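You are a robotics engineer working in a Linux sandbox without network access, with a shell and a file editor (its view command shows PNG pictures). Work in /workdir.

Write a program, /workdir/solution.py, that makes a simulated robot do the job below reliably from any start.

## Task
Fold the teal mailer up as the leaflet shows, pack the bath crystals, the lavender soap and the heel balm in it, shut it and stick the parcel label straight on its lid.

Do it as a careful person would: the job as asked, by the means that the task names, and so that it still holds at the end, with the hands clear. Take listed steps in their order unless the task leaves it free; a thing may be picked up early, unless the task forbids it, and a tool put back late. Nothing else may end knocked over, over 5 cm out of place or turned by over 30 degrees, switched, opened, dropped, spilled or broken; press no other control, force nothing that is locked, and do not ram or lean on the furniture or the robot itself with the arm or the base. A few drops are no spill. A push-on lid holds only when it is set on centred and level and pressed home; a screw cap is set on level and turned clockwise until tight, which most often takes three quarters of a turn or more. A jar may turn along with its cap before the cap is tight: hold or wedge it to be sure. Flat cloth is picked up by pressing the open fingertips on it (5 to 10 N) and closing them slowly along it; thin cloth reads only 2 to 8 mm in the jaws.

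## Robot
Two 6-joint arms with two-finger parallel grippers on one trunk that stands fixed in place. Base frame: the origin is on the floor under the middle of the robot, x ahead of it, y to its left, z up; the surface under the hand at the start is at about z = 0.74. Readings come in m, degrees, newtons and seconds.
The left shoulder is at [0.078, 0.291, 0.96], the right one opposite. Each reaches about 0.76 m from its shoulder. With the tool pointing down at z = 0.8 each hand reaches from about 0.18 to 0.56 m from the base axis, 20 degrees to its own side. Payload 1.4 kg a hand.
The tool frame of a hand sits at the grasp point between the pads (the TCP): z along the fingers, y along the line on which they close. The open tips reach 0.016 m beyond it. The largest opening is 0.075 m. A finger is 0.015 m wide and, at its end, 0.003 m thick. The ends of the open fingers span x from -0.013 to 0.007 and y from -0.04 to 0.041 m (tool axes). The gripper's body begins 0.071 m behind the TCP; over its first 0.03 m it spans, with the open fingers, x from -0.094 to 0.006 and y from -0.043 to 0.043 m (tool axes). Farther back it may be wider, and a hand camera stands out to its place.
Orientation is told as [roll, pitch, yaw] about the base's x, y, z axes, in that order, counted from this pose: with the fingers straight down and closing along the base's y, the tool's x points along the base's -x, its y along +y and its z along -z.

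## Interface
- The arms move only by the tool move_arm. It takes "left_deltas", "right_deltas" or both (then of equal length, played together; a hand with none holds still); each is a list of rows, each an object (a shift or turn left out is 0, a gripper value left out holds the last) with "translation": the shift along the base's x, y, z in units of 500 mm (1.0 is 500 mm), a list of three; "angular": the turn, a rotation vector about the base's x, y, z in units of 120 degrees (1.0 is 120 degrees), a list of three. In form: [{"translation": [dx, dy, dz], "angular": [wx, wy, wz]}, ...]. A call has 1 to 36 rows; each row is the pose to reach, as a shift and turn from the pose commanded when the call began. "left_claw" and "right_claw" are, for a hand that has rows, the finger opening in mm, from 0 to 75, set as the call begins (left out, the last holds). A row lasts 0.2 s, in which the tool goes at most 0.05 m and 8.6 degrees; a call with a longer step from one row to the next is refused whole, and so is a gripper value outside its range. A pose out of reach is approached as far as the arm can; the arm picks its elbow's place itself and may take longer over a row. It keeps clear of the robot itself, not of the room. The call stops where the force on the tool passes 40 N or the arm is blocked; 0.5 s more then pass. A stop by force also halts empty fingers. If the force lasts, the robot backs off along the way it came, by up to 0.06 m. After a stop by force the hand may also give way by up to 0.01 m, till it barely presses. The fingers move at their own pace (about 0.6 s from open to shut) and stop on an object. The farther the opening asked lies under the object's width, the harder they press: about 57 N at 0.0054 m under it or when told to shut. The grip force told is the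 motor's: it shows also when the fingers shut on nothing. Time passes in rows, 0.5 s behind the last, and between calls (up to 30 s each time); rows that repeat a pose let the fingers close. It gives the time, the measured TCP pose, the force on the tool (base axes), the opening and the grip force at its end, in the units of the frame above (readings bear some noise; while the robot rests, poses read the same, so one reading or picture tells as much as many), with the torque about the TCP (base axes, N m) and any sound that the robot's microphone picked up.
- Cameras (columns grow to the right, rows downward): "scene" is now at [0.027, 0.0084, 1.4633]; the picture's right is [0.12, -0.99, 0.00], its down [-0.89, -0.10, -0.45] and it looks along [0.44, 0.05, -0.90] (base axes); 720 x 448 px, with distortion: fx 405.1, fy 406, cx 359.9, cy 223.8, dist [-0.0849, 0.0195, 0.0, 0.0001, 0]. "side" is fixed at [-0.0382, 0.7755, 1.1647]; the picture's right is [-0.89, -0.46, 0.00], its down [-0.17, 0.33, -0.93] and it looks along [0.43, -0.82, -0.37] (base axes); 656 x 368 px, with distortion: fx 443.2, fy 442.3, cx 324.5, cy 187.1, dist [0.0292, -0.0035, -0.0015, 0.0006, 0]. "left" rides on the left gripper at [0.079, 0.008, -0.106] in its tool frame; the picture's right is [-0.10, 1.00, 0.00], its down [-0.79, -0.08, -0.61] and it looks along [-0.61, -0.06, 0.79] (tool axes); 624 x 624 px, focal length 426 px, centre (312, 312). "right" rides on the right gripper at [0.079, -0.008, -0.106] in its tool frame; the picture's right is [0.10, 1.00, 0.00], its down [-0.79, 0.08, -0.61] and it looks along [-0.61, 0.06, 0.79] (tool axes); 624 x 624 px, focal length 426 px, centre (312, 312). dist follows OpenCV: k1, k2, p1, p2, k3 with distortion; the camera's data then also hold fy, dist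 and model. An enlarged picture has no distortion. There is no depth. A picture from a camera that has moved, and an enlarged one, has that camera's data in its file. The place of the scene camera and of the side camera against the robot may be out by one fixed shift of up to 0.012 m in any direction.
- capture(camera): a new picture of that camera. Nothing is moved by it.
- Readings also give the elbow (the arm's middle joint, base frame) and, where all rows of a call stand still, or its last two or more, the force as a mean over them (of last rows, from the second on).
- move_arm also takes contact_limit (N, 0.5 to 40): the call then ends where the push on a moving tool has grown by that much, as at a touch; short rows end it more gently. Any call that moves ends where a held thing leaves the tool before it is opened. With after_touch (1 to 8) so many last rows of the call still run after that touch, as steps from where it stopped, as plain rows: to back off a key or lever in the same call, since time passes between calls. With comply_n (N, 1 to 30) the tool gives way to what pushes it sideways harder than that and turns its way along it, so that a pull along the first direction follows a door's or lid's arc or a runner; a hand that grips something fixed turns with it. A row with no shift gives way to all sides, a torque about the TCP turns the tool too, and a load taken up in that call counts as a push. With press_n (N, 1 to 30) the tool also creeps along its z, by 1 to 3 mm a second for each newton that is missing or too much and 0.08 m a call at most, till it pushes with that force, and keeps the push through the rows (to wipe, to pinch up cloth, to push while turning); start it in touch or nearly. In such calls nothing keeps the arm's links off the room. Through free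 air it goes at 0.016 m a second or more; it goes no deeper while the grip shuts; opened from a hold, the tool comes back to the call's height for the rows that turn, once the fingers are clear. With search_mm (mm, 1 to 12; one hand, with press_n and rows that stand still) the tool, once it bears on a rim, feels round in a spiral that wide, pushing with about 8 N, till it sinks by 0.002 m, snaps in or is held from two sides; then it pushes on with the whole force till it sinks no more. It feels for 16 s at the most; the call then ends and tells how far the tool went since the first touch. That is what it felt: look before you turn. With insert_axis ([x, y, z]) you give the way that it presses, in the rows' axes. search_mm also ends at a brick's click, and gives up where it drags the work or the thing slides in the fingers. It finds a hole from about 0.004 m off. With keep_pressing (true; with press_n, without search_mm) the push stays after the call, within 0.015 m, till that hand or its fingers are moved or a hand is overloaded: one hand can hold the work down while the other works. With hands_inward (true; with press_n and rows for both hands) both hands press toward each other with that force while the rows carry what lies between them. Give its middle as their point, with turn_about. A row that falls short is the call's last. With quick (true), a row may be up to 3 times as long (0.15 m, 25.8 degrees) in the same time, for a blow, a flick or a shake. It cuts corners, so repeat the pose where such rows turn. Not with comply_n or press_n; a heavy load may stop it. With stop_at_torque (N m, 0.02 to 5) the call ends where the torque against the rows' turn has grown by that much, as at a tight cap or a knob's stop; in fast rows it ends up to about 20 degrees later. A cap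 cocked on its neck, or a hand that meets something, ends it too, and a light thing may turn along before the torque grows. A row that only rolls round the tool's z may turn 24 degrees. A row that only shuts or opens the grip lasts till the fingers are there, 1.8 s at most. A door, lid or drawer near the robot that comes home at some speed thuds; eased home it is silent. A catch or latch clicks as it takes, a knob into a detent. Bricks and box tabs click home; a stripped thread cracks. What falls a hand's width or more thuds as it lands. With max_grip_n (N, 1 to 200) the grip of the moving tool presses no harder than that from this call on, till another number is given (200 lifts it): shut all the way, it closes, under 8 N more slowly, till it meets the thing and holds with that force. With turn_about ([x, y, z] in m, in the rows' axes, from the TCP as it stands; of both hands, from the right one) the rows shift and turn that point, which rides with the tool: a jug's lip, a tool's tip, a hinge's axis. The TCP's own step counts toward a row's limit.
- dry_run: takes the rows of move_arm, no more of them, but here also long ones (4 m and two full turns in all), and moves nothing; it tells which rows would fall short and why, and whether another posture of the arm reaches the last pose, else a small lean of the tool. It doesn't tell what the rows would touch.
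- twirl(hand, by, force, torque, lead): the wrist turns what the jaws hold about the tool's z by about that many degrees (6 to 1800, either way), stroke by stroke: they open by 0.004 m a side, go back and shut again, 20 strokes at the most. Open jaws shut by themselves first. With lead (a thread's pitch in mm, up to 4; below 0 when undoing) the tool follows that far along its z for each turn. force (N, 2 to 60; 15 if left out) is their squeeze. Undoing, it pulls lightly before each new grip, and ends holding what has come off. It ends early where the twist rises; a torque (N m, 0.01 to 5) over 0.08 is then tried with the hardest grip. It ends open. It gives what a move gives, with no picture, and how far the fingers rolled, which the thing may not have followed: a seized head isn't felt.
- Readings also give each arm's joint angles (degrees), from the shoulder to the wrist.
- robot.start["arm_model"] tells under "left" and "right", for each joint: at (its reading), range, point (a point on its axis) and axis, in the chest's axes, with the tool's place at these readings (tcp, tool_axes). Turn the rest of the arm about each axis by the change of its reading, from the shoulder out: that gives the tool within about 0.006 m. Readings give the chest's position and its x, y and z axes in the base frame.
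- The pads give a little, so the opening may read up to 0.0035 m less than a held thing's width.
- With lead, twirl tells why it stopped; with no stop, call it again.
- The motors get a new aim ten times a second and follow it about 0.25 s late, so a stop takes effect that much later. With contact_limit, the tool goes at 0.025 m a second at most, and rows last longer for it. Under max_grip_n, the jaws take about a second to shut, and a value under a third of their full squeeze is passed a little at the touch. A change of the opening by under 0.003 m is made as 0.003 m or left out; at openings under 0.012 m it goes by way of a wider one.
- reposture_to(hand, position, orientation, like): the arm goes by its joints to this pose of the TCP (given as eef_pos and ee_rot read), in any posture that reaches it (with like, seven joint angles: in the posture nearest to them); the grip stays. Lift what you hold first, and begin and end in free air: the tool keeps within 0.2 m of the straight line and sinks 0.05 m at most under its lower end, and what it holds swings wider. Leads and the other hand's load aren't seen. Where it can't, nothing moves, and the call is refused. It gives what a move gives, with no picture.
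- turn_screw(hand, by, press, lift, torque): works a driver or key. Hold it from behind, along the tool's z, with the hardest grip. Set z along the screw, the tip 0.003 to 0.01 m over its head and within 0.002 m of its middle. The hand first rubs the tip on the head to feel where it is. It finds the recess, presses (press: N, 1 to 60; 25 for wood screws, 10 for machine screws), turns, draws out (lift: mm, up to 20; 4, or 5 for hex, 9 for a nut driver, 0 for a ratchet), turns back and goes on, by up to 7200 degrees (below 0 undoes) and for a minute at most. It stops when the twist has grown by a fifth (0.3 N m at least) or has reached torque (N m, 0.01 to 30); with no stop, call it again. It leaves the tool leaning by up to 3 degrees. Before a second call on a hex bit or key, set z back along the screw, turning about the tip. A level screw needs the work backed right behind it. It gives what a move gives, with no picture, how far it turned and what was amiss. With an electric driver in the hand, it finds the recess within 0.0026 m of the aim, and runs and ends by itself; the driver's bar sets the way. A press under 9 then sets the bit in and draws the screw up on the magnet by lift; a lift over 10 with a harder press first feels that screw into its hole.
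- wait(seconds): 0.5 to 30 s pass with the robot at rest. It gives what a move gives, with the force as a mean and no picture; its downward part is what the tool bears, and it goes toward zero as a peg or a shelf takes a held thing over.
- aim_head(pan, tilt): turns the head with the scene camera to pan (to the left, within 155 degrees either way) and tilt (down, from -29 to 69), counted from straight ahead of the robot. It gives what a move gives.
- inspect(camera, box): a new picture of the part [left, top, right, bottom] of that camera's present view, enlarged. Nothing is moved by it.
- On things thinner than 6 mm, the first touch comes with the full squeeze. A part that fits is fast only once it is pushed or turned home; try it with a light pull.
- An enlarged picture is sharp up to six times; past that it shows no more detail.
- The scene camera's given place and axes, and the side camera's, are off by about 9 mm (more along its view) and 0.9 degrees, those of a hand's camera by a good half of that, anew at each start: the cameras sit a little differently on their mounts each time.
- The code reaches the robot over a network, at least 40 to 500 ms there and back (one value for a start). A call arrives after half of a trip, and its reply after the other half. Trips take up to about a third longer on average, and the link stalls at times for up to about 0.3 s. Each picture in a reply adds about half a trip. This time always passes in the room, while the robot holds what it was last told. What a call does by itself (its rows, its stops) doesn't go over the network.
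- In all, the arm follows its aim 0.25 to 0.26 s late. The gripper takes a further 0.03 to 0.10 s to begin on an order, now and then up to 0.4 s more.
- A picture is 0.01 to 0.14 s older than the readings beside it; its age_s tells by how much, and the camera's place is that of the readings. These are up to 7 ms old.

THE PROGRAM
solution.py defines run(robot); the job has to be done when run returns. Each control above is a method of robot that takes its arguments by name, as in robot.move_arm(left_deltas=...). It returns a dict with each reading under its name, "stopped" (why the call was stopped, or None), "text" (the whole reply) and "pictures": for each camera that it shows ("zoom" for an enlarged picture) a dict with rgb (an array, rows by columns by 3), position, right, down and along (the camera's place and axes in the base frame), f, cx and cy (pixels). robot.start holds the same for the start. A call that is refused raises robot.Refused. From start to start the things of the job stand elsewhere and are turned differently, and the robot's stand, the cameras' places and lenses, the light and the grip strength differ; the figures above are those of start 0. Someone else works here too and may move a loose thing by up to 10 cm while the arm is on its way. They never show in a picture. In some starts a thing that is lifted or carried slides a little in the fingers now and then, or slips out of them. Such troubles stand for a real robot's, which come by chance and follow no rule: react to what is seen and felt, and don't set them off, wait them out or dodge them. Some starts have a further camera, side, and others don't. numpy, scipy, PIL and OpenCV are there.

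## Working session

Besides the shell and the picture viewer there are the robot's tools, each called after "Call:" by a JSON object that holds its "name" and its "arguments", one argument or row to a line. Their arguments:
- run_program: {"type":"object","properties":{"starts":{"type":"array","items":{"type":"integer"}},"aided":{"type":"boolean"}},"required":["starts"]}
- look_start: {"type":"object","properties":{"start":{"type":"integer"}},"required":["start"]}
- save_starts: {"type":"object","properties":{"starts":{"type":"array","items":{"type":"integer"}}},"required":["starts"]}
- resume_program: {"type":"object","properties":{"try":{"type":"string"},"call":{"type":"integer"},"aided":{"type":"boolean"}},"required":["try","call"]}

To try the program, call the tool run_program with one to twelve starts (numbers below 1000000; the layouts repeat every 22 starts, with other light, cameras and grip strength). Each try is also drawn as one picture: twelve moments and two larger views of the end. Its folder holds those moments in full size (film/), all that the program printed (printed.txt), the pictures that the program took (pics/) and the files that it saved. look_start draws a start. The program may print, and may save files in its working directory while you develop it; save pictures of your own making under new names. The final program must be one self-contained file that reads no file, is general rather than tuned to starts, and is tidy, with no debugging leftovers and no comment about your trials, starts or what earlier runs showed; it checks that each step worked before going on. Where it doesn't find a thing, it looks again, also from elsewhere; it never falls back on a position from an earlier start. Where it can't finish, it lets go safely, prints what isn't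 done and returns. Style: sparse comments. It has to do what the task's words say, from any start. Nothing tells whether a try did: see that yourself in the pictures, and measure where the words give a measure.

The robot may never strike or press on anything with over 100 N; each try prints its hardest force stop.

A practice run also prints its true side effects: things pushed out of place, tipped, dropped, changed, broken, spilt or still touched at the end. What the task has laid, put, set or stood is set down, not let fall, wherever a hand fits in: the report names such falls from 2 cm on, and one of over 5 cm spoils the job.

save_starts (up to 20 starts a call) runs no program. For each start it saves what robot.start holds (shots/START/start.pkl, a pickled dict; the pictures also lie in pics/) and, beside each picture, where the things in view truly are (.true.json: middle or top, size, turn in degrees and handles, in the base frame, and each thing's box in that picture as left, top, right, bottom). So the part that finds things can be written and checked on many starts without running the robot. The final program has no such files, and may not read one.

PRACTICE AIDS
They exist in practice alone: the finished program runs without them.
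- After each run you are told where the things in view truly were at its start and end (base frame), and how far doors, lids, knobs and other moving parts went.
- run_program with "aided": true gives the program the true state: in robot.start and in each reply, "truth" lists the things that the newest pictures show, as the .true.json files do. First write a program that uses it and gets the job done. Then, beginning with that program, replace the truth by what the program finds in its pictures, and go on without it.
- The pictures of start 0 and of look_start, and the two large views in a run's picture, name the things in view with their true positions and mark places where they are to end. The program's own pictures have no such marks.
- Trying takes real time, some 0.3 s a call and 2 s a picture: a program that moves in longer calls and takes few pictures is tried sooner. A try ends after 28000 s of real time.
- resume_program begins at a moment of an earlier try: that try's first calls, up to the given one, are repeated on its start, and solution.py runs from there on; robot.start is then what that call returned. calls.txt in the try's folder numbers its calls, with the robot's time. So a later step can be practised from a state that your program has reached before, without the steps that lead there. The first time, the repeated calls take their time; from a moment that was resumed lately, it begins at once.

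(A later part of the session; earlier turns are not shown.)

View /workdir/pics/m.png

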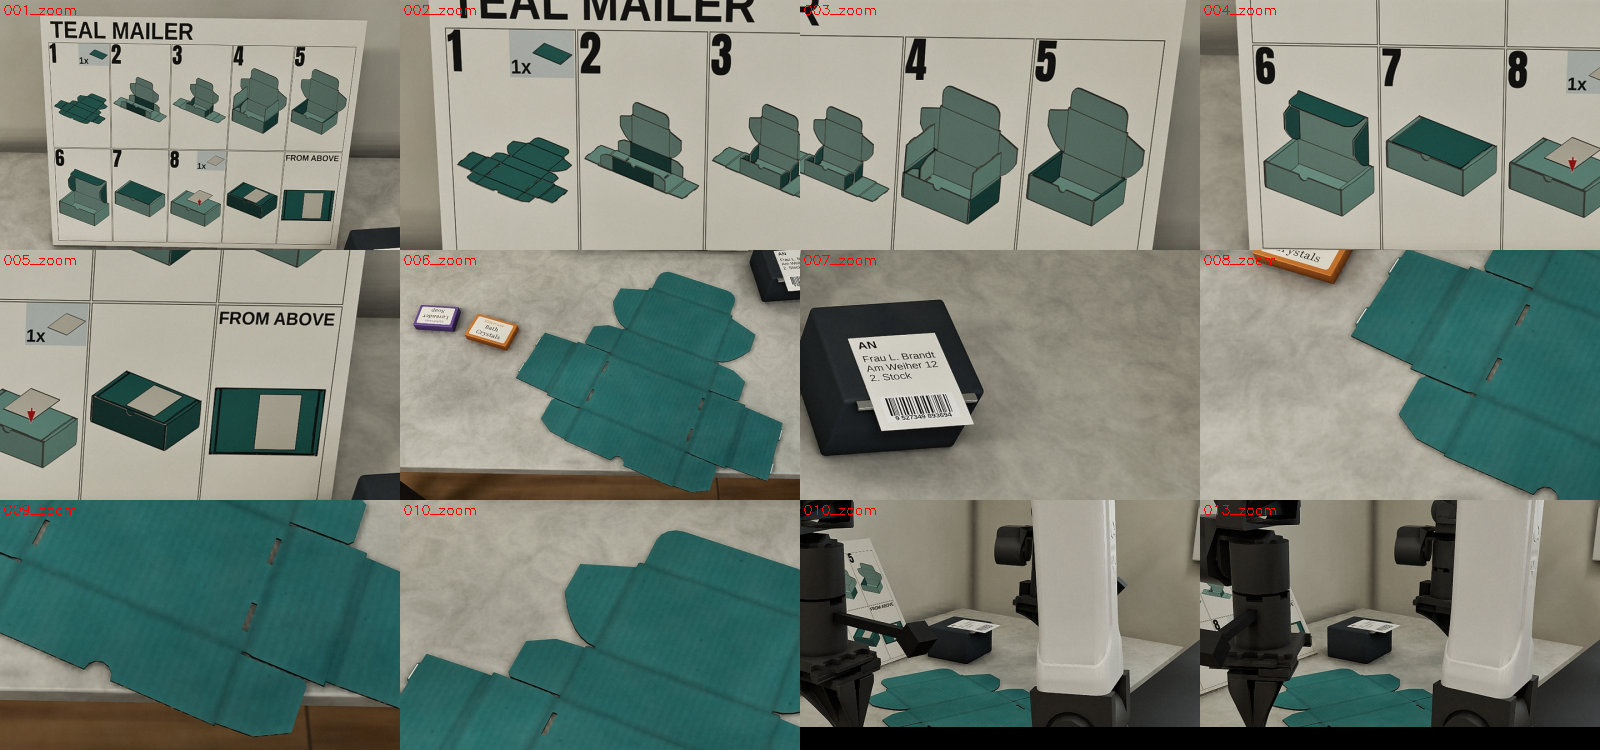

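```bash
cd /workdir; ls; wc -l src/*; cat build.sh
```

```text
__pycache__
build.sh
dev
geo.py
pics
runs
shots
solution.py
src
start0
summ.py
   62 src/10_base.py
   79 src/20_blank.py
  146 src/30_vision.py
  226 src/40_arm.py
   94 src/50_cell.py
  235 src/60_fold.py
  842 total
#!/bin/bash
# build.sh            -> final program ; build.sh exp.py -> dev program
cd /workdir
if [ -n "$1" ]; then cat src/[1-8]*.py dev/devrun.py "$1" > solution.py; else cat src/[1-9]*.py > solution.py; fi
python -m py_compile solution.py
```

```bash
cd /workdir; cat src/10_base.py src/20_blank.py src/30_vision.py
```

```text
"""Fold a card mailer, pack three cartons in it, shut it and stick the parcel label on its lid."""
import re

import cv2
import numpy as np
from numpy import cos, degrees, radians, sin
from numpy.linalg import norm
from scipy import ndimage, optimize
from scipy.spatial.transform import Rotation

TABLE = 0.74
CARD = 0.0028
UP = np.array([0, 0, 1.0])
SIDES = {1: 'L', -1: 'R'}


class Trouble(Exception):
    """A step did not go as it should."""


class OutOfReach(Trouble):
    pass


def vec(*values):
    return np.array(values, float)


def unit(v):
    return np.asarray(v, float) / norm(v)


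def turn(w):
    """Rotation matrix of a rotation vector."""
    a = np.sqrt(w[0] ** 2 + w[1] ** 2 + w[2] ** 2) + 1e-12
    K = np.array([[0, -w[2], w[1]], [w[2], 0, -w[0]], [-w[1], w[0], 0]]) / a
    return np.eye(3) + sin(a) * K + (1 - cos(a)) * K @ K


def rotvec(R):
    return Rotation.from_matrix(R).as_rotvec()


def yawed(angle):
    return turn(UP * radians(angle))


def wrapped(angle, period=360):
    return (angle + period / 2) % period - period / 2


def tool_axes(along, camera_side):
    z = unit(along)
    x = unit(camera_side - z * np.dot(camera_side, z))
    return np.c_[x, np.cross(z, x), z]


def grip_axes(yaw=0, forward=0, left=0):
    """Fingers down and turned by yaw, then the tips swung forward and to the left (degrees)."""
    return turn(radians([left, -forward, 0])) @ yawed(yaw) @ np.diag([-1.0, 1, -1])


def mirrored(half):
    return half + [(u, -v) for u, v in half[::-1]]


def blank_panels():
    """Parent, point on the crease, crease axis and outline of each panel; u runs forward, v left."""
    ear = [(61, 95), (62, 145), (65, 149), (104, 149), (118, 123), (120, 95)]
    wing = [(124, 87.3), (127, 100), (133, 111), (143, 122), (157, 132), (171, 140.3), (210, 140.3), (228, 87.3)]
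    panels = {
        'base': (None, (0, 0), (0, 0), mirrored([(-59, 98), (59, 98)])),
        'front': ('base', (-59, 0), (0, 1), mirrored([(-111, 0), (-114, 8), (-122, 11), (-122, 95), (-59, 95)])),
        'back': ('base', (59, 0), (0, -1), mirrored([(59, 95), (122, 95)])),
        'lid': ('back', (122, 0), (0, -1), mirrored([(122, 87.3), (235.5, 87.3)])),
        'tuck': ('lid', (235.5, 0), (0, -1), mirrored([(235.5, 82), (272, 82), (281, 79.5), (288.5, 72), (291.5, 62)])),
    }
    paired = {
        'front ear': ('front', 95, [(-u, v) for u, v in ear]),
        'back ear': ('back', 95, ear),
        'outer': ('base', 98, [(-60.3, 98), (-60.3, 161.3), (60.3, 161.3), (60.3, 98)]),
        'top': ('outer', 161.3, [(-56, 161.3), (-56, 168), (56, 168), (56, 161.3)]),
        'inner': ('top', 168, [(-56, 168), (-53, 228.5), (53, 228.5), (56, 168)]),
        'wing': ('lid', 87.3, wing),
    }
    for side, tag in SIDES.items():
        for name, (parent, crease, shape) in paired.items():
            parent = parent if parent in panels else parent + tag
            panels[name + tag] = (parent, (0, side * crease), (side, 0), [(u, side * v) for u, v in shape])
    for name, (parent, at, axis, shape) in panels.items():
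        shape = np.array(shape) / 1000
        if cv2.contourArea(shape.astype(np.float32), True) < 0:
            shape = shape[::-1]
        panels[name] = (parent, vec(*at, 0) / 1000, vec(*axis, 0), shape)
    return panels


def rim_samples(shape, gap=0.004):
    points, normals = [], []
    for a, b in zip(shape, np.roll(shape, -1, 0)):
        count = int(norm(b - a) / gap)
        for k in range(count):
            points.append([*(a + (b - a) * (k + .5) / count), 0])
            normals.append(unit([(b - a)[1], (a - b)[0], 0]))
    return np.array(points), np.array(normals)


PANELS = blank_panels()
RIMS = {name: rim_samples(panel[3]) for name, panel in PANELS.items()}


def placed(state):
    """Turn and shift of each panel, for a state of x, y, yaw and crease angles."""
    frames = {'base': (yawed(state['yaw']), vec(state['x'], state['y'], TABLE + state.get('z', 0) + CARD / 2))}
    for name, (parent, at, axis, _) in PANELS.items():
        if parent:
            R, t = frames[parent]
            fold = turn(axis * radians(state.get(name, 0)))
            frames[name] = (R @ fold, t + R @ (at - fold @ at))
    return frames


def in_polygon(shape, points):
    a, b = shape[:, None], np.roll(shape, -1, 0)[:, None]
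    spans = (a[..., 1] > points[:, 1]) != (b[..., 1] > points[:, 1])
    at = a[..., 0] + (points[:, 1] - a[..., 1]) * (b[..., 0] - a[..., 0]) / (b[..., 1] - a[..., 1] + 1e-12)
    return (spans & (points[:, 0] < at)).sum(0) % 2 == 1


def ray_hits(frames, eye, points, skip=None):
    """Least fraction of the way from the eye to each point at which a panel is met."""
    best = np.full(len(points), np.inf)
    for name, (R, t) in frames.items():
        if name != skip:
            e, d = (eye - t) @ R, (points - eye) @ R
            k = (np.sign(e[2]) * CARD / 2 - e[2]) / (d[:, 2] + 1e-12)
            hit = (k > 0) & in_polygon(PANELS[name][3], e[:2] + k[:, None] * d[:, :2])
            best = np.where(hit, np.minimum(best, k), best)
    return best


def project(pic, points):
    d = np.asarray(points, float) - pic['position']
    depth = np.maximum(d @ pic['along'], 1e-3)
    x, y = d @ pic['right'] / depth, d @ pic['down'] / depth
    if 'dist' in pic:
        k1, k2, p1, p2, k3 = pic['dist']
        r = x * x + y * y
        gain = 1 + k1 * r + k2 * r ** 2 + k3 * r ** 3
        x, y = x * gain + 2 * p1 * x * y + p2 * (r + 2 * x * x), y * gain + p1 * (r + 2 * y * y) + 2 * p2 * x * y
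    return np.stack([pic['f'] * x + pic['cx'], pic.get('fy', pic['f']) * y + pic['cy']], -1)


def camera_pose(pic):
    return np.array(pic['position']), np.c_[pic['right'], pic['down'], pic['along']]


def with_pose(pic, p, R):
    return dict(pic, position=p, right=R[:, 0], down=R[:, 1], along=R[:, 2])


def moved_camera(pic, change):
    p, R = camera_pose(pic)
    return with_pose(pic, p + change[:3], turn(change[3:]) @ R)


def prepared(pic):
    """The picture with its teal strength and teal mask."""
    rgb = cv2.GaussianBlur(pic['rgb'].astype(np.float32), (0, 0), .7)
    r, g, b = rgb[..., 0], rgb[..., 1], rgb[..., 2]
    mask = (g > 1.45 * r + 6) & (b > 1.25 * r + 4) & (g > .75 * b) & (b > .65 * g)
    return dict(pic, teal=np.minimum(g, 1.15 * b) - r, mask=mask.astype(np.float32))


def sample(image, uv):
    return ndimage.map_coordinates(image, [uv[..., 1] - .5, uv[..., 0] - .5], order=1, mode='nearest')


def plan_view(pic, image, centre, cells, size, height=TABLE):
    """A square map of a level plane: rows run along x, columns along y."""
    steps = (np.arange(cells) - (cells - 1) / 2) * size
    x, y = np.meshgrid(centre[0] + steps, centre[1] + steps, indexing='ij')
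    uv = project(pic, np.stack([x, y, np.full_like(x, height)], -1)).astype(np.float32) - .5
    return cv2.remap(image, uv[..., 0], uv[..., 1], cv2.INTER_LINEAR)


def match_flat(pic, yaws, centre=(.45, 0), size=.004, cells=301):
    """Rough place of the flat blank in a picture, and the teal area that speaks for it."""
    votes = plan_view(pic, 2 * pic['mask'] - 1, centre, cells, size)
    best, half = (0, None), 80
    for yaw in yaws:
        stencil = np.zeros((2 * half + 1, 2 * half + 1), np.uint8)
        for *_, shape in PANELS.values():
            corners = shape @ yawed(yaw)[:2, :2].T / size + half
            cv2.fillPoly(stencil, [np.round(corners[:, ::-1] * 8).astype(np.int32)], 1, shift=3)
        weights = 2.0 * stencil - cv2.dilate(stencil, np.ones((13, 13), np.uint8))
        score = cv2.filter2D(votes, -1, weights.astype(np.float32), borderType=cv2.BORDER_CONSTANT)
        cell = np.array(np.unravel_index(score.argmax(), score.shape))
        if score.max() * size ** 2 > best[0]:
            x, y = centre + (cell - (cells - 1) / 2) * size
            best = (score.max() * size ** 2, {'x': x, 'y': y, 'yaw': yaw})
    return best


def outline(state, pic):
    """The mailer's outline in a picture: panel, points on it, pixels and outward normals."""
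    frames, eye = placed(state), pic['position']
    corner = np.array(pic['rgb'].shape[1::-1]) - 4
    for name, (R, t) in frames.items():
        local, normals = RIMS[name]
        local = local + UP * np.sign((eye - t) @ R[:, 2]) * CARD / 2
        points, normals = local @ R.T + t, normals @ R.T
        tangents = np.cross(R[:, 2], normals)
        outward = np.cross(tangents, points - eye)
        outward /= norm(outward, axis=1)[:, None]
        facing = (outward * normals).sum(1)
        outward *= np.sign(facing)[:, None]
        uv = project(pic, points)
        ok = ((points - eye) @ pic['along'] > .03) & (uv > 4).all(1) & (uv < corner).all(1) & (abs(facing) > .12)
        ok &= ray_hits(frames, eye, points, name) > .995
        for gap in (.0015, .005):
            ok &= np.isinf(ray_hits(frames, eye, points + outward * gap))
        if ok.any():
            n = (project(pic, points + tangents * .001) - uv)[:, ::-1] * (1, -1)
            sign = np.sign(((project(pic, points + outward * .001) - uv) * n).sum(1))
            yield name, local[ok], uv[ok], (n * (sign / (norm(n, axis=1) + 1e-9))[:, None])[ok]


def find_edges(pic, uv, normals, reach):
    """The nearest fall from teal to something else along each normal."""
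    steps = np.arange(-reach - 4, reach + 4.01, .5)
    line = uv[:, None] + steps[:, None] * normals[:, None]
    teal, mask = sample(pic['teal'], line), sample(pic['mask'], line)
    fall = teal[:, 6:-10] - teal[:, 10:-6]
    good = (mask[:, 2:-14] > .5) & (mask[:, 16:] < .5) & (fall > 6) & (fall > .25 * teal[:, 2:-14])
    good[:, 1:-1] &= (fall[:, 1:-1] >= fall[:, :-2]) & (fall[:, 1:-1] > fall[:, 2:])
    good[:, [0, -1]] = False
    at, row = steps[8:-8], np.arange(len(uv))
    k = np.where(good, abs(at), 1e9).argmin(1).clip(1, len(at) - 2)
    a, b, c = fall[row, k - 1], fall[row, k], fall[row, k + 1]
    offset = at[k] + .25 * (a - c) / np.minimum(a - 2 * b + c, -1e-6)
    return uv + offset[:, None] * normals, good.any(1)


def fit_outline(views, start, sigma, reaches=(24, 16, 10, 6, 4, 3)):
    """Lay the outlines of views(x) = [(state, pic), ...] on teal edges: x, covariance, share that fits."""
    start, sigma = np.array(start, float), np.array(sigma, float)
    x = start.copy()
    for reach in reaches:
        seen, total = [], 0
        for state, pic in views(x):
            seen.append([])
            for name, local, uv, normals in outline(state, pic):
                found, ok = find_edges(pic, uv, normals, reach)
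                seen[-1].append((name, local[ok], found[ok], normals[ok]))
                total += len(uv)

        def misses(x):
            parts = [np.zeros(0)]
            for (state, pic), edges in zip(views(x), seen):
                frames = placed(state)
                for name, local, found, normals in edges:
                    R, t = frames[name]
                    parts.append(((project(pic, local @ R.T + t) - found) * normals).sum(1))
            return np.concatenate(parts)

        miss = misses(x)
        J = np.array([(misses(x + d * sigma * 1e-3) - miss) * 1e3 for d in np.eye(len(x))]).T
        step = np.zeros(len(x))
        for _ in range(6):
            weight = .25 / (1 + ((miss + J @ step) / max(.7, reach / 4)) ** 2) ** 2
            H = (J.T * weight) @ J + np.eye(len(x))
            step = -np.linalg.solve(H, (J.T * weight) @ miss + (x - start) / sigma)
        x = x + step * sigma
    return x, np.linalg.inv(H) * np.outer(sigma, sigma), (abs(miss + J @ step) < 1.5).sum() / max(total, 60)


def eye_over_blank(pic, state, reaches):
    """The camera's pose in the flat blank's frame, the weights of its errors, and the share that fits."""
    change, cov, share = fit_outline(lambda x: [(state, moved_camera(pic, x))], np.zeros(6), [.03] * 3 + [.08] * 3, reaches)
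    p, R = camera_pose(moved_camera(pic, change))
    frame = yawed(state['yaw'])
    both = np.kron(np.eye(2), frame)
    cov = both.T @ cov @ both + np.diag([.0012 ** 2] * 3 + [.003 ** 2] * 3)
    return frame.T @ (p - vec(state['x'], state['y'], TABLE)), frame.T @ R, np.linalg.cholesky(np.linalg.inv(cov)).T, share
```

```bash
cd /workdir; cat src/40_arm.py src/50_cell.py
```

```text
TIP = 0.016
JOINTS = [0, 1, 3, 4, 5, 6]
FRICTION_LAG = radians([.2, .7, .5, .35, .36, .4])
STIFFNESS = vec(70, 70, 70, 11, 12, 9)
NO_LOAD = np.zeros(3)


class Link:
    """The robot and its newest readings."""

    def __init__(self, robot):
        self.robot, self.last, self.arms, self.clicks = robot, robot.start, [], 0

    def call(self, name, **args):
        reply = getattr(self.robot, name)(**args)
        if 'left_joint angles' in reply:
            self.last = reply
            self.clicks += ''.join(re.findall('heard:.*', reply['text'])).count('click')
        return reply

    def play(self, plans, carrying=False, **options):
        """Run equally long plans of (joints, load) together; tells why they were stopped, if they were."""
        arms, slips = list(plans), 0
        todo = [np.array(aims) for aims in zip(*(arm.aims(plan) for arm, plan in plans.items()))]
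        while todo:
            steps, before = [], np.array([arm.aim for arm in arms])
            for aims in todo:
                count = int(max(arm.stride(a, b) for arm, a, b in zip(arms, before, aims))) + 1
                steps += [before + (aims - before) * k / count for k in range(1, count + 1)]
                before = aims
            rows = {arm.name + '_deltas': arm.rows([aims[k] for aims in steps[:36]]) for k, arm in enumerate(arms)}
            reply = self.call('move_arm', **rows, **options)
            stop, todo = reply['stopped'], steps[36:]
            for other in self.arms:
                if stop and other not in arms and other.load.any() and other.force() @ other.load > -.5 * other.load @ other.load:
                    other.aim = other.read()
                    other.stay()
            if stop and 'left the tool' in stop and not carrying and slips < 3:
                todo, slips = steps[min(int(re.search(r'row (\d+)|$', stop)[1] or 36), len(steps)) - 1:], slips + 1
                for arm in arms:
                    arm.aim = arm.read()
            elif stop or 'out of reach' in reply['text']:
                for arm in arms:
                    arm.resync()
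                return stop or 'out of reach'
        return None


class Arm:
    """One arm. Poses are those of the true fingertips; the readings differ by joint offsets."""

    def __init__(self, link, name):
        self.link, self.name, self.side = link, name, 1 if name == 'left' else -1
        model, chest = link.last['arm_model'][name], np.array(link.last['chest position'])
        self.home = radians(model['at'])[JOINTS]
        self.range = radians(model['range'])[JOINTS]
        self.points = np.array(model['point'])[JOINTS] + chest
        self.axes = np.array([unit(model['axis'][k]) for k in JOINTS])
        self.tool = Rotation.from_matrix(np.array(model['tool_axes']).T).as_matrix()
        self.tip = np.array(model['tcp']) + chest + self.tool[:, 2] * TIP
        self.offset, self.mount = np.zeros(6), np.zeros(6)
        self.resync()
        link.arms.append(self)

    def resync(self):
        self.goal, self.aim, self.drag, self.load = self.read(), self.read(), np.zeros(6), NO_LOAD

    def read(self):
        return radians(self.link.last[self.name + '_joint angles'])[JOINTS]

    def force(self):
        return np.array(self.link.last[self.name + '_ft_force'])

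    def width(self):
        return self.link.last[self.name + '_gripper_width']

    def chain(self, q):
        R, t, points, axes = np.eye(3), np.zeros(3), [], []
        for point, axis, angle in zip(self.points, self.axes, q - self.home):
            points.append(R @ point + t)
            axes.append(R @ axis)
            step = turn(axis * angle)
            R, t = R @ step, t + R @ (point - step @ point)
        tip = R @ self.tip + t
        return tip, R @ self.tool, np.vstack([np.cross(axes, tip - points).T, np.transpose(axes)])

    def pose(self, q=None):
        return self.chain((self.read() if q is None else q) + self.offset)[:2]

    def solve(self, p, R, q):
        weight, margin = vec(1, 1, 1, .2, .2, .2), radians(3)
        for _ in range(60):
            at, axes, J = self.chain(q + self.offset)
            miss = np.r_[p - at, rotvec(R @ axes.T)] * weight
            if norm(miss) < 1e-4:
                return q
            J = J * weight[:, None]
            step = J.T @ np.linalg.solve(J @ J.T + 2e-5 * np.eye(6), miss)
            q = np.clip(q + step * min(1, .4 / abs(step).max()), self.range[:, 0] + margin, self.range[:, 1] - margin)
        raise OutOfReach(f'the {self.name} hand cannot reach {np.round(p, 3)}')

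    def posture(self, p, R):
        for roll in (0, 1.5, -1.5):
            try:
                return self.solve(p, R, np.r_[self.home[:5], roll])
            except OutOfReach as error:
                failure = error
        raise failure

    def plan(self, path, step, q=None):
        """Joints and loads along straight lines through (point, axes) or (point, axes, force to push with)."""
        q = self.goal if q is None else q
        (p0, R0), load0, plan = self.pose(q), self.load, []
        for p, R, load in ((*stop, NO_LOAD)[:3] for stop in path):
            w = rotvec(R @ R0.T)
            count = int(max(norm(p - p0) / step, degrees(norm(w)) / min(5.5, step * 600), norm(load - load0) / 1.5)) + 1
            for k in np.arange(1, count + 1) / count:
                q = self.solve(p0 + (p - p0) * k, turn(w * k) @ R0, q)
                plan.append((q, load0 + (load - load0) * k))
            p0, R0, load0 = p, R, load
        return plan

    def aims(self, plan):
        """Commands that lead the soft joints by their friction and by what they yield under the load."""
        aims = []
        for q, load in plan:
            self.drag = np.clip(self.drag + (q - self.goal) / radians(.1), -1, 1)
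            self.goal, self.load = q, load
            aim = q + self.drag * FRICTION_LAG + load @ self.chain(q)[2][:3] / STIFFNESS
            aims.append(np.clip(aim, self.range[:, 0] + .01, self.range[:, 1] - .01))
        return aims

    def stride(self, a, b):
        """The way between two commands, in longest rows."""
        (p0, R0, _), (p1, R1, _) = self.chain(a), self.chain(b)
        return max(norm(p1 - p0) / .044, degrees(norm(rotvec(R1 @ R0.T))) / 8)

    def rows(self, aims):
        p0, R0, _ = self.chain(self.aim)
        rows = []
        for self.aim in aims:
            p, R, _ = self.chain(self.aim)
            shift = p - p0 - (R[:, 2] - R0[:, 2]) * TIP
            rows.append({'translation': list(shift / .5), 'angular': list(degrees(rotvec(R @ R0.T)) / 120)})
        return rows

    def play(self, plan, opening=None, **options):
        if opening is not None:
            options[self.name + '_claw'] = float(np.clip(opening * 1000, 0, 75))
        return self.link.play({self: plan}, **options)

    def stay(self, rows=1, **options):
        return self.play([(self.goal, self.load)] * rows, **options)

    def settle(self, before, tolerance):
        """In free air: learn from the readings where the command lies, and make good the rest."""
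        goal = self.goal
        for attempt in range(4):
            if norm(self.force()) > 7:
                break
            now = self.read()
            moved = (now - before) * self.drag > radians(.15)
            self.aim = np.where(moved, self.aim + .4 * (now + self.drag * FRICTION_LAG - self.aim), self.aim)
            self.aim = np.clip(self.aim, now - 1.6 * FRICTION_LAG, now + 1.6 * FRICTION_LAG)
            (p, R), (want, axes) = self.pose(), self.pose(goal)
            if attempt == 3 or norm(p - want) + .03 * norm(rotvec(R @ axes.T)) < tolerance:
                break
            before, self.goal = now, now
            self.play([(goal, NO_LOAD)])

    def free(self, plan, opening=None, tolerance=.004):
        before = self.read()
        stop = self.play(plan, opening)
        if stop:
            raise Trouble(f'the {self.name} arm was stopped: {stop}')
        self.settle(before, tolerance)

    def line(self, *path, step=.025, opening=None, tolerance=.004):
        self.free(self.plan(path, step), opening, tolerance)

    def push(self, *path, step=.008, **options):
        """A move that is meant to meet something."""
        return self.play(self.plan(path, step), **options)

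    def follow(self, stops, most=12, gain=.7):
        """Work along (point, axes, load, frame) stops; the load that was missing turns on with the frame."""
        extra = np.zeros(3)
        for p, R, load, frame, *opening in stops:
            stop = self.push((p, R, load + frame @ extra), opening=opening[0] if opening else None)
            if stop:
                raise Trouble(f'the {self.name} arm was stopped: {stop}')
            J = self.chain(self.goal)[2][:3]
            extra += gain * frame.T @ np.linalg.solve(J / STIFFNESS @ J.T + 1e-3 * np.eye(3), p - self.pose()[0])
            extra *= min(1, most / norm(extra))

    def touch(self, p, R, limit=3):
        return self.push((p, R), step=.004, contact_limit=limit) is not None

    def swing(self, p, R, opening=None, tolerance=.02):
        """Go to a pose by the joints, keeping the fingertips as high as at the lower end."""
        start, end = self.goal, self.posture(p, R)
        floor = min(self.pose(start)[0][2], p[2]) - .005
        poses = [self.pose(start + (end - start) * k) for k in np.linspace(0, 1, 41)]
        size = max(max(norm(b[0] - a[0]) / .033, degrees(norm(rotvec(b[1] @ a[1].T))) / 6) for a, b in zip(poses, poses[1:]))
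        plan = []
        for k in np.linspace(0, 1, int(40 * size) + 2)[1:]:
            q = start + (end - start) * k
            at, axes = self.pose(q)
            plan.append((q if at[2] >= floor else self.solve(vec(at[0], at[1], floor), axes, q), NO_LOAD))
        self.free(plan, opening, tolerance)

    def shoot(self):
        """A picture with the camera's given pose in the tool's frame, and the readings."""
        pic, q = prepared(self.link.call('capture', camera=self.name)['pictures'][self.name]), self.read()
        (p, R, _), (eye, axes) = self.chain(q), camera_pose(pic)
        return with_pose(pic, R.T @ (eye - p), R.T @ axes), q

    def eye(self, pic, q, offset, mount):
        (p, R, _), (eye, axes) = self.chain(q + offset), camera_pose(pic)
        return p + R @ (eye + mount[:3]), R @ turn(mount[3:]) @ axes

    def look(self):
        pic, q = self.shoot()
        return with_pose(pic, *self.eye(pic, q, self.offset, self.mount))


SURVEY = [(-.07, .06, .18, 0, 0, 0), (-.03, .10, .12, -70, 0, 0), (-.07, .02, .12, 45, 0, 0), (-.06, .06, .11, 0, 25, 0),
          (.0, .08, .11, 0, -15, 0), (-.04, .0, .11, -20, 0, -35), (.06, .12, .11, -120, 0, 0), (-.02, .12, .11, -70, 30, 0)]


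class Cell:
    """Both arms, the head camera and what is known of the mailer."""

    def __init__(self, robot):
        self.link = Link(robot)
        self.arms = {1: Arm(self.link, 'left'), -1: Arm(self.link, 'right')}
        self.head_error = np.zeros(6)
        self.state = None

    def overview(self):
        pic = prepared(self.link.call('capture', camera='scene')['pictures']['scene'])
        return moved_camera(pic, self.head_error)

    def park(self, arm):
        arm.swing(vec(.27, .42 * arm.side, .95), grip_axes(), opening=.075)

    def at(self, u, v, z=0):
        """A point of the mailer's frame; z counts from the table."""
        return vec(self.state['x'], self.state['y'], TABLE) + yawed(self.state['yaw']) @ vec(u, v, z)

    def axes(self, yaw=0, forward=0, left=0):
        return yawed(self.state['yaw']) @ grip_axes(yaw, forward, left)

    def find_blank(self):
        for arm in self.arms.values():
            self.park(arm)
        for pan, tilt in ((0, 60), (10, 55), (-10, 65)):
            self.link.call('aim_head', pan=pan, tilt=tilt)
            self.link.call('wait', seconds=.5)
            pic = self.overview()
            area, self.state = match_flat(pic, range(-180, 180, 4))
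            if area > .05:
                return pic
        raise Trouble('the flat mailer was not found')

    def calibrate(self):
        """The flat blank is the target that shows the arms' joint offsets and the cameras' errors."""
        pic = self.find_blank()
        shots = [(None, pic, None, eye_over_blank(pic, self.state, (10, 6, 4, 3, 3)))]
        for side, arm in self.arms.items():
            count = 0
            for x, y, z, yaw, forward, left in SURVEY:
                try:
                    arm.swing(vec(min(self.state['x'], .42) + x, self.state['y'] + y * side, TABLE + z),
                              grip_axes(yaw * side, forward, left * side))
                except OutOfReach:
                    continue
                self.link.call('wait', seconds=.5)
                raw, q = arm.shoot()
                pic, guess = with_pose(raw, *arm.eye(raw, q, arm.offset, arm.mount)), self.state
                if count == 0:
                    guess = match_flat(pic, guess['yaw'] + np.arange(-16, 17, 2))[1] or guess
                found = eye_over_blank(pic, guess, (40, 28, 20, 14, 10, 6, 4, 3))
                self.note('survey', arm.name, found[3])
                if found[3] > .35:
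                    shots.append((arm, raw, q, found))
                    count += 1
                    self.adjust(shots, 2)
            self.park(arm)
            if count < 4:
                raise Trouble(f'the {arm.name} camera did not see enough of the mailer')
        self.shots = shots
        self.adjust(shots, 8)

    def adjust(self, shots, rounds):
        sigma = np.r_[1, 1, 60, ([.04] * 6 + [.004] * 3 + [.008] * 3) * 2, [.012] * 3 + [.015] * 3]
        slots = {self.arms[1]: 3, self.arms[-1]: 15}

        def misses(z):
            x = z * sigma
            origin, frame, parts = vec(x[0], x[1], TABLE), yawed(x[2]), [z[3:]]
            for arm, pic, q, (p, R, weight, _) in shots:
                if arm:
                    eye, axes = arm.eye(pic, q, *x[slots[arm]:slots[arm] + 12].reshape(2, 6))
                else:
                    eye, axes = camera_pose(moved_camera(pic, x[27:]))
                parts.append(weight @ np.r_[frame.T @ (eye - origin) - p, rotvec(frame.T @ axes @ R.T)])
            return np.concatenate(parts)

        start = [self.state[key] for key in ('x', 'y', 'yaw')] + [v for arm in slots for v in (*arm.offset, *arm.mount)]
        x = optimize.least_squares(misses, np.r_[start, self.head_error] / sigma, max_nfev=rounds + 1).x * sigma
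        self.note('adjust', np.sqrt(np.mean(misses(x / sigma) ** 2)))
        self.state, self.head_error = dict(zip(('x', 'y', 'yaw'), x)), x[27:]
        for arm, k in slots.items():
            arm.offset, arm.mount = x[k:k + 12].reshape(2, 6)

    def note(self, *words):
        pass
```

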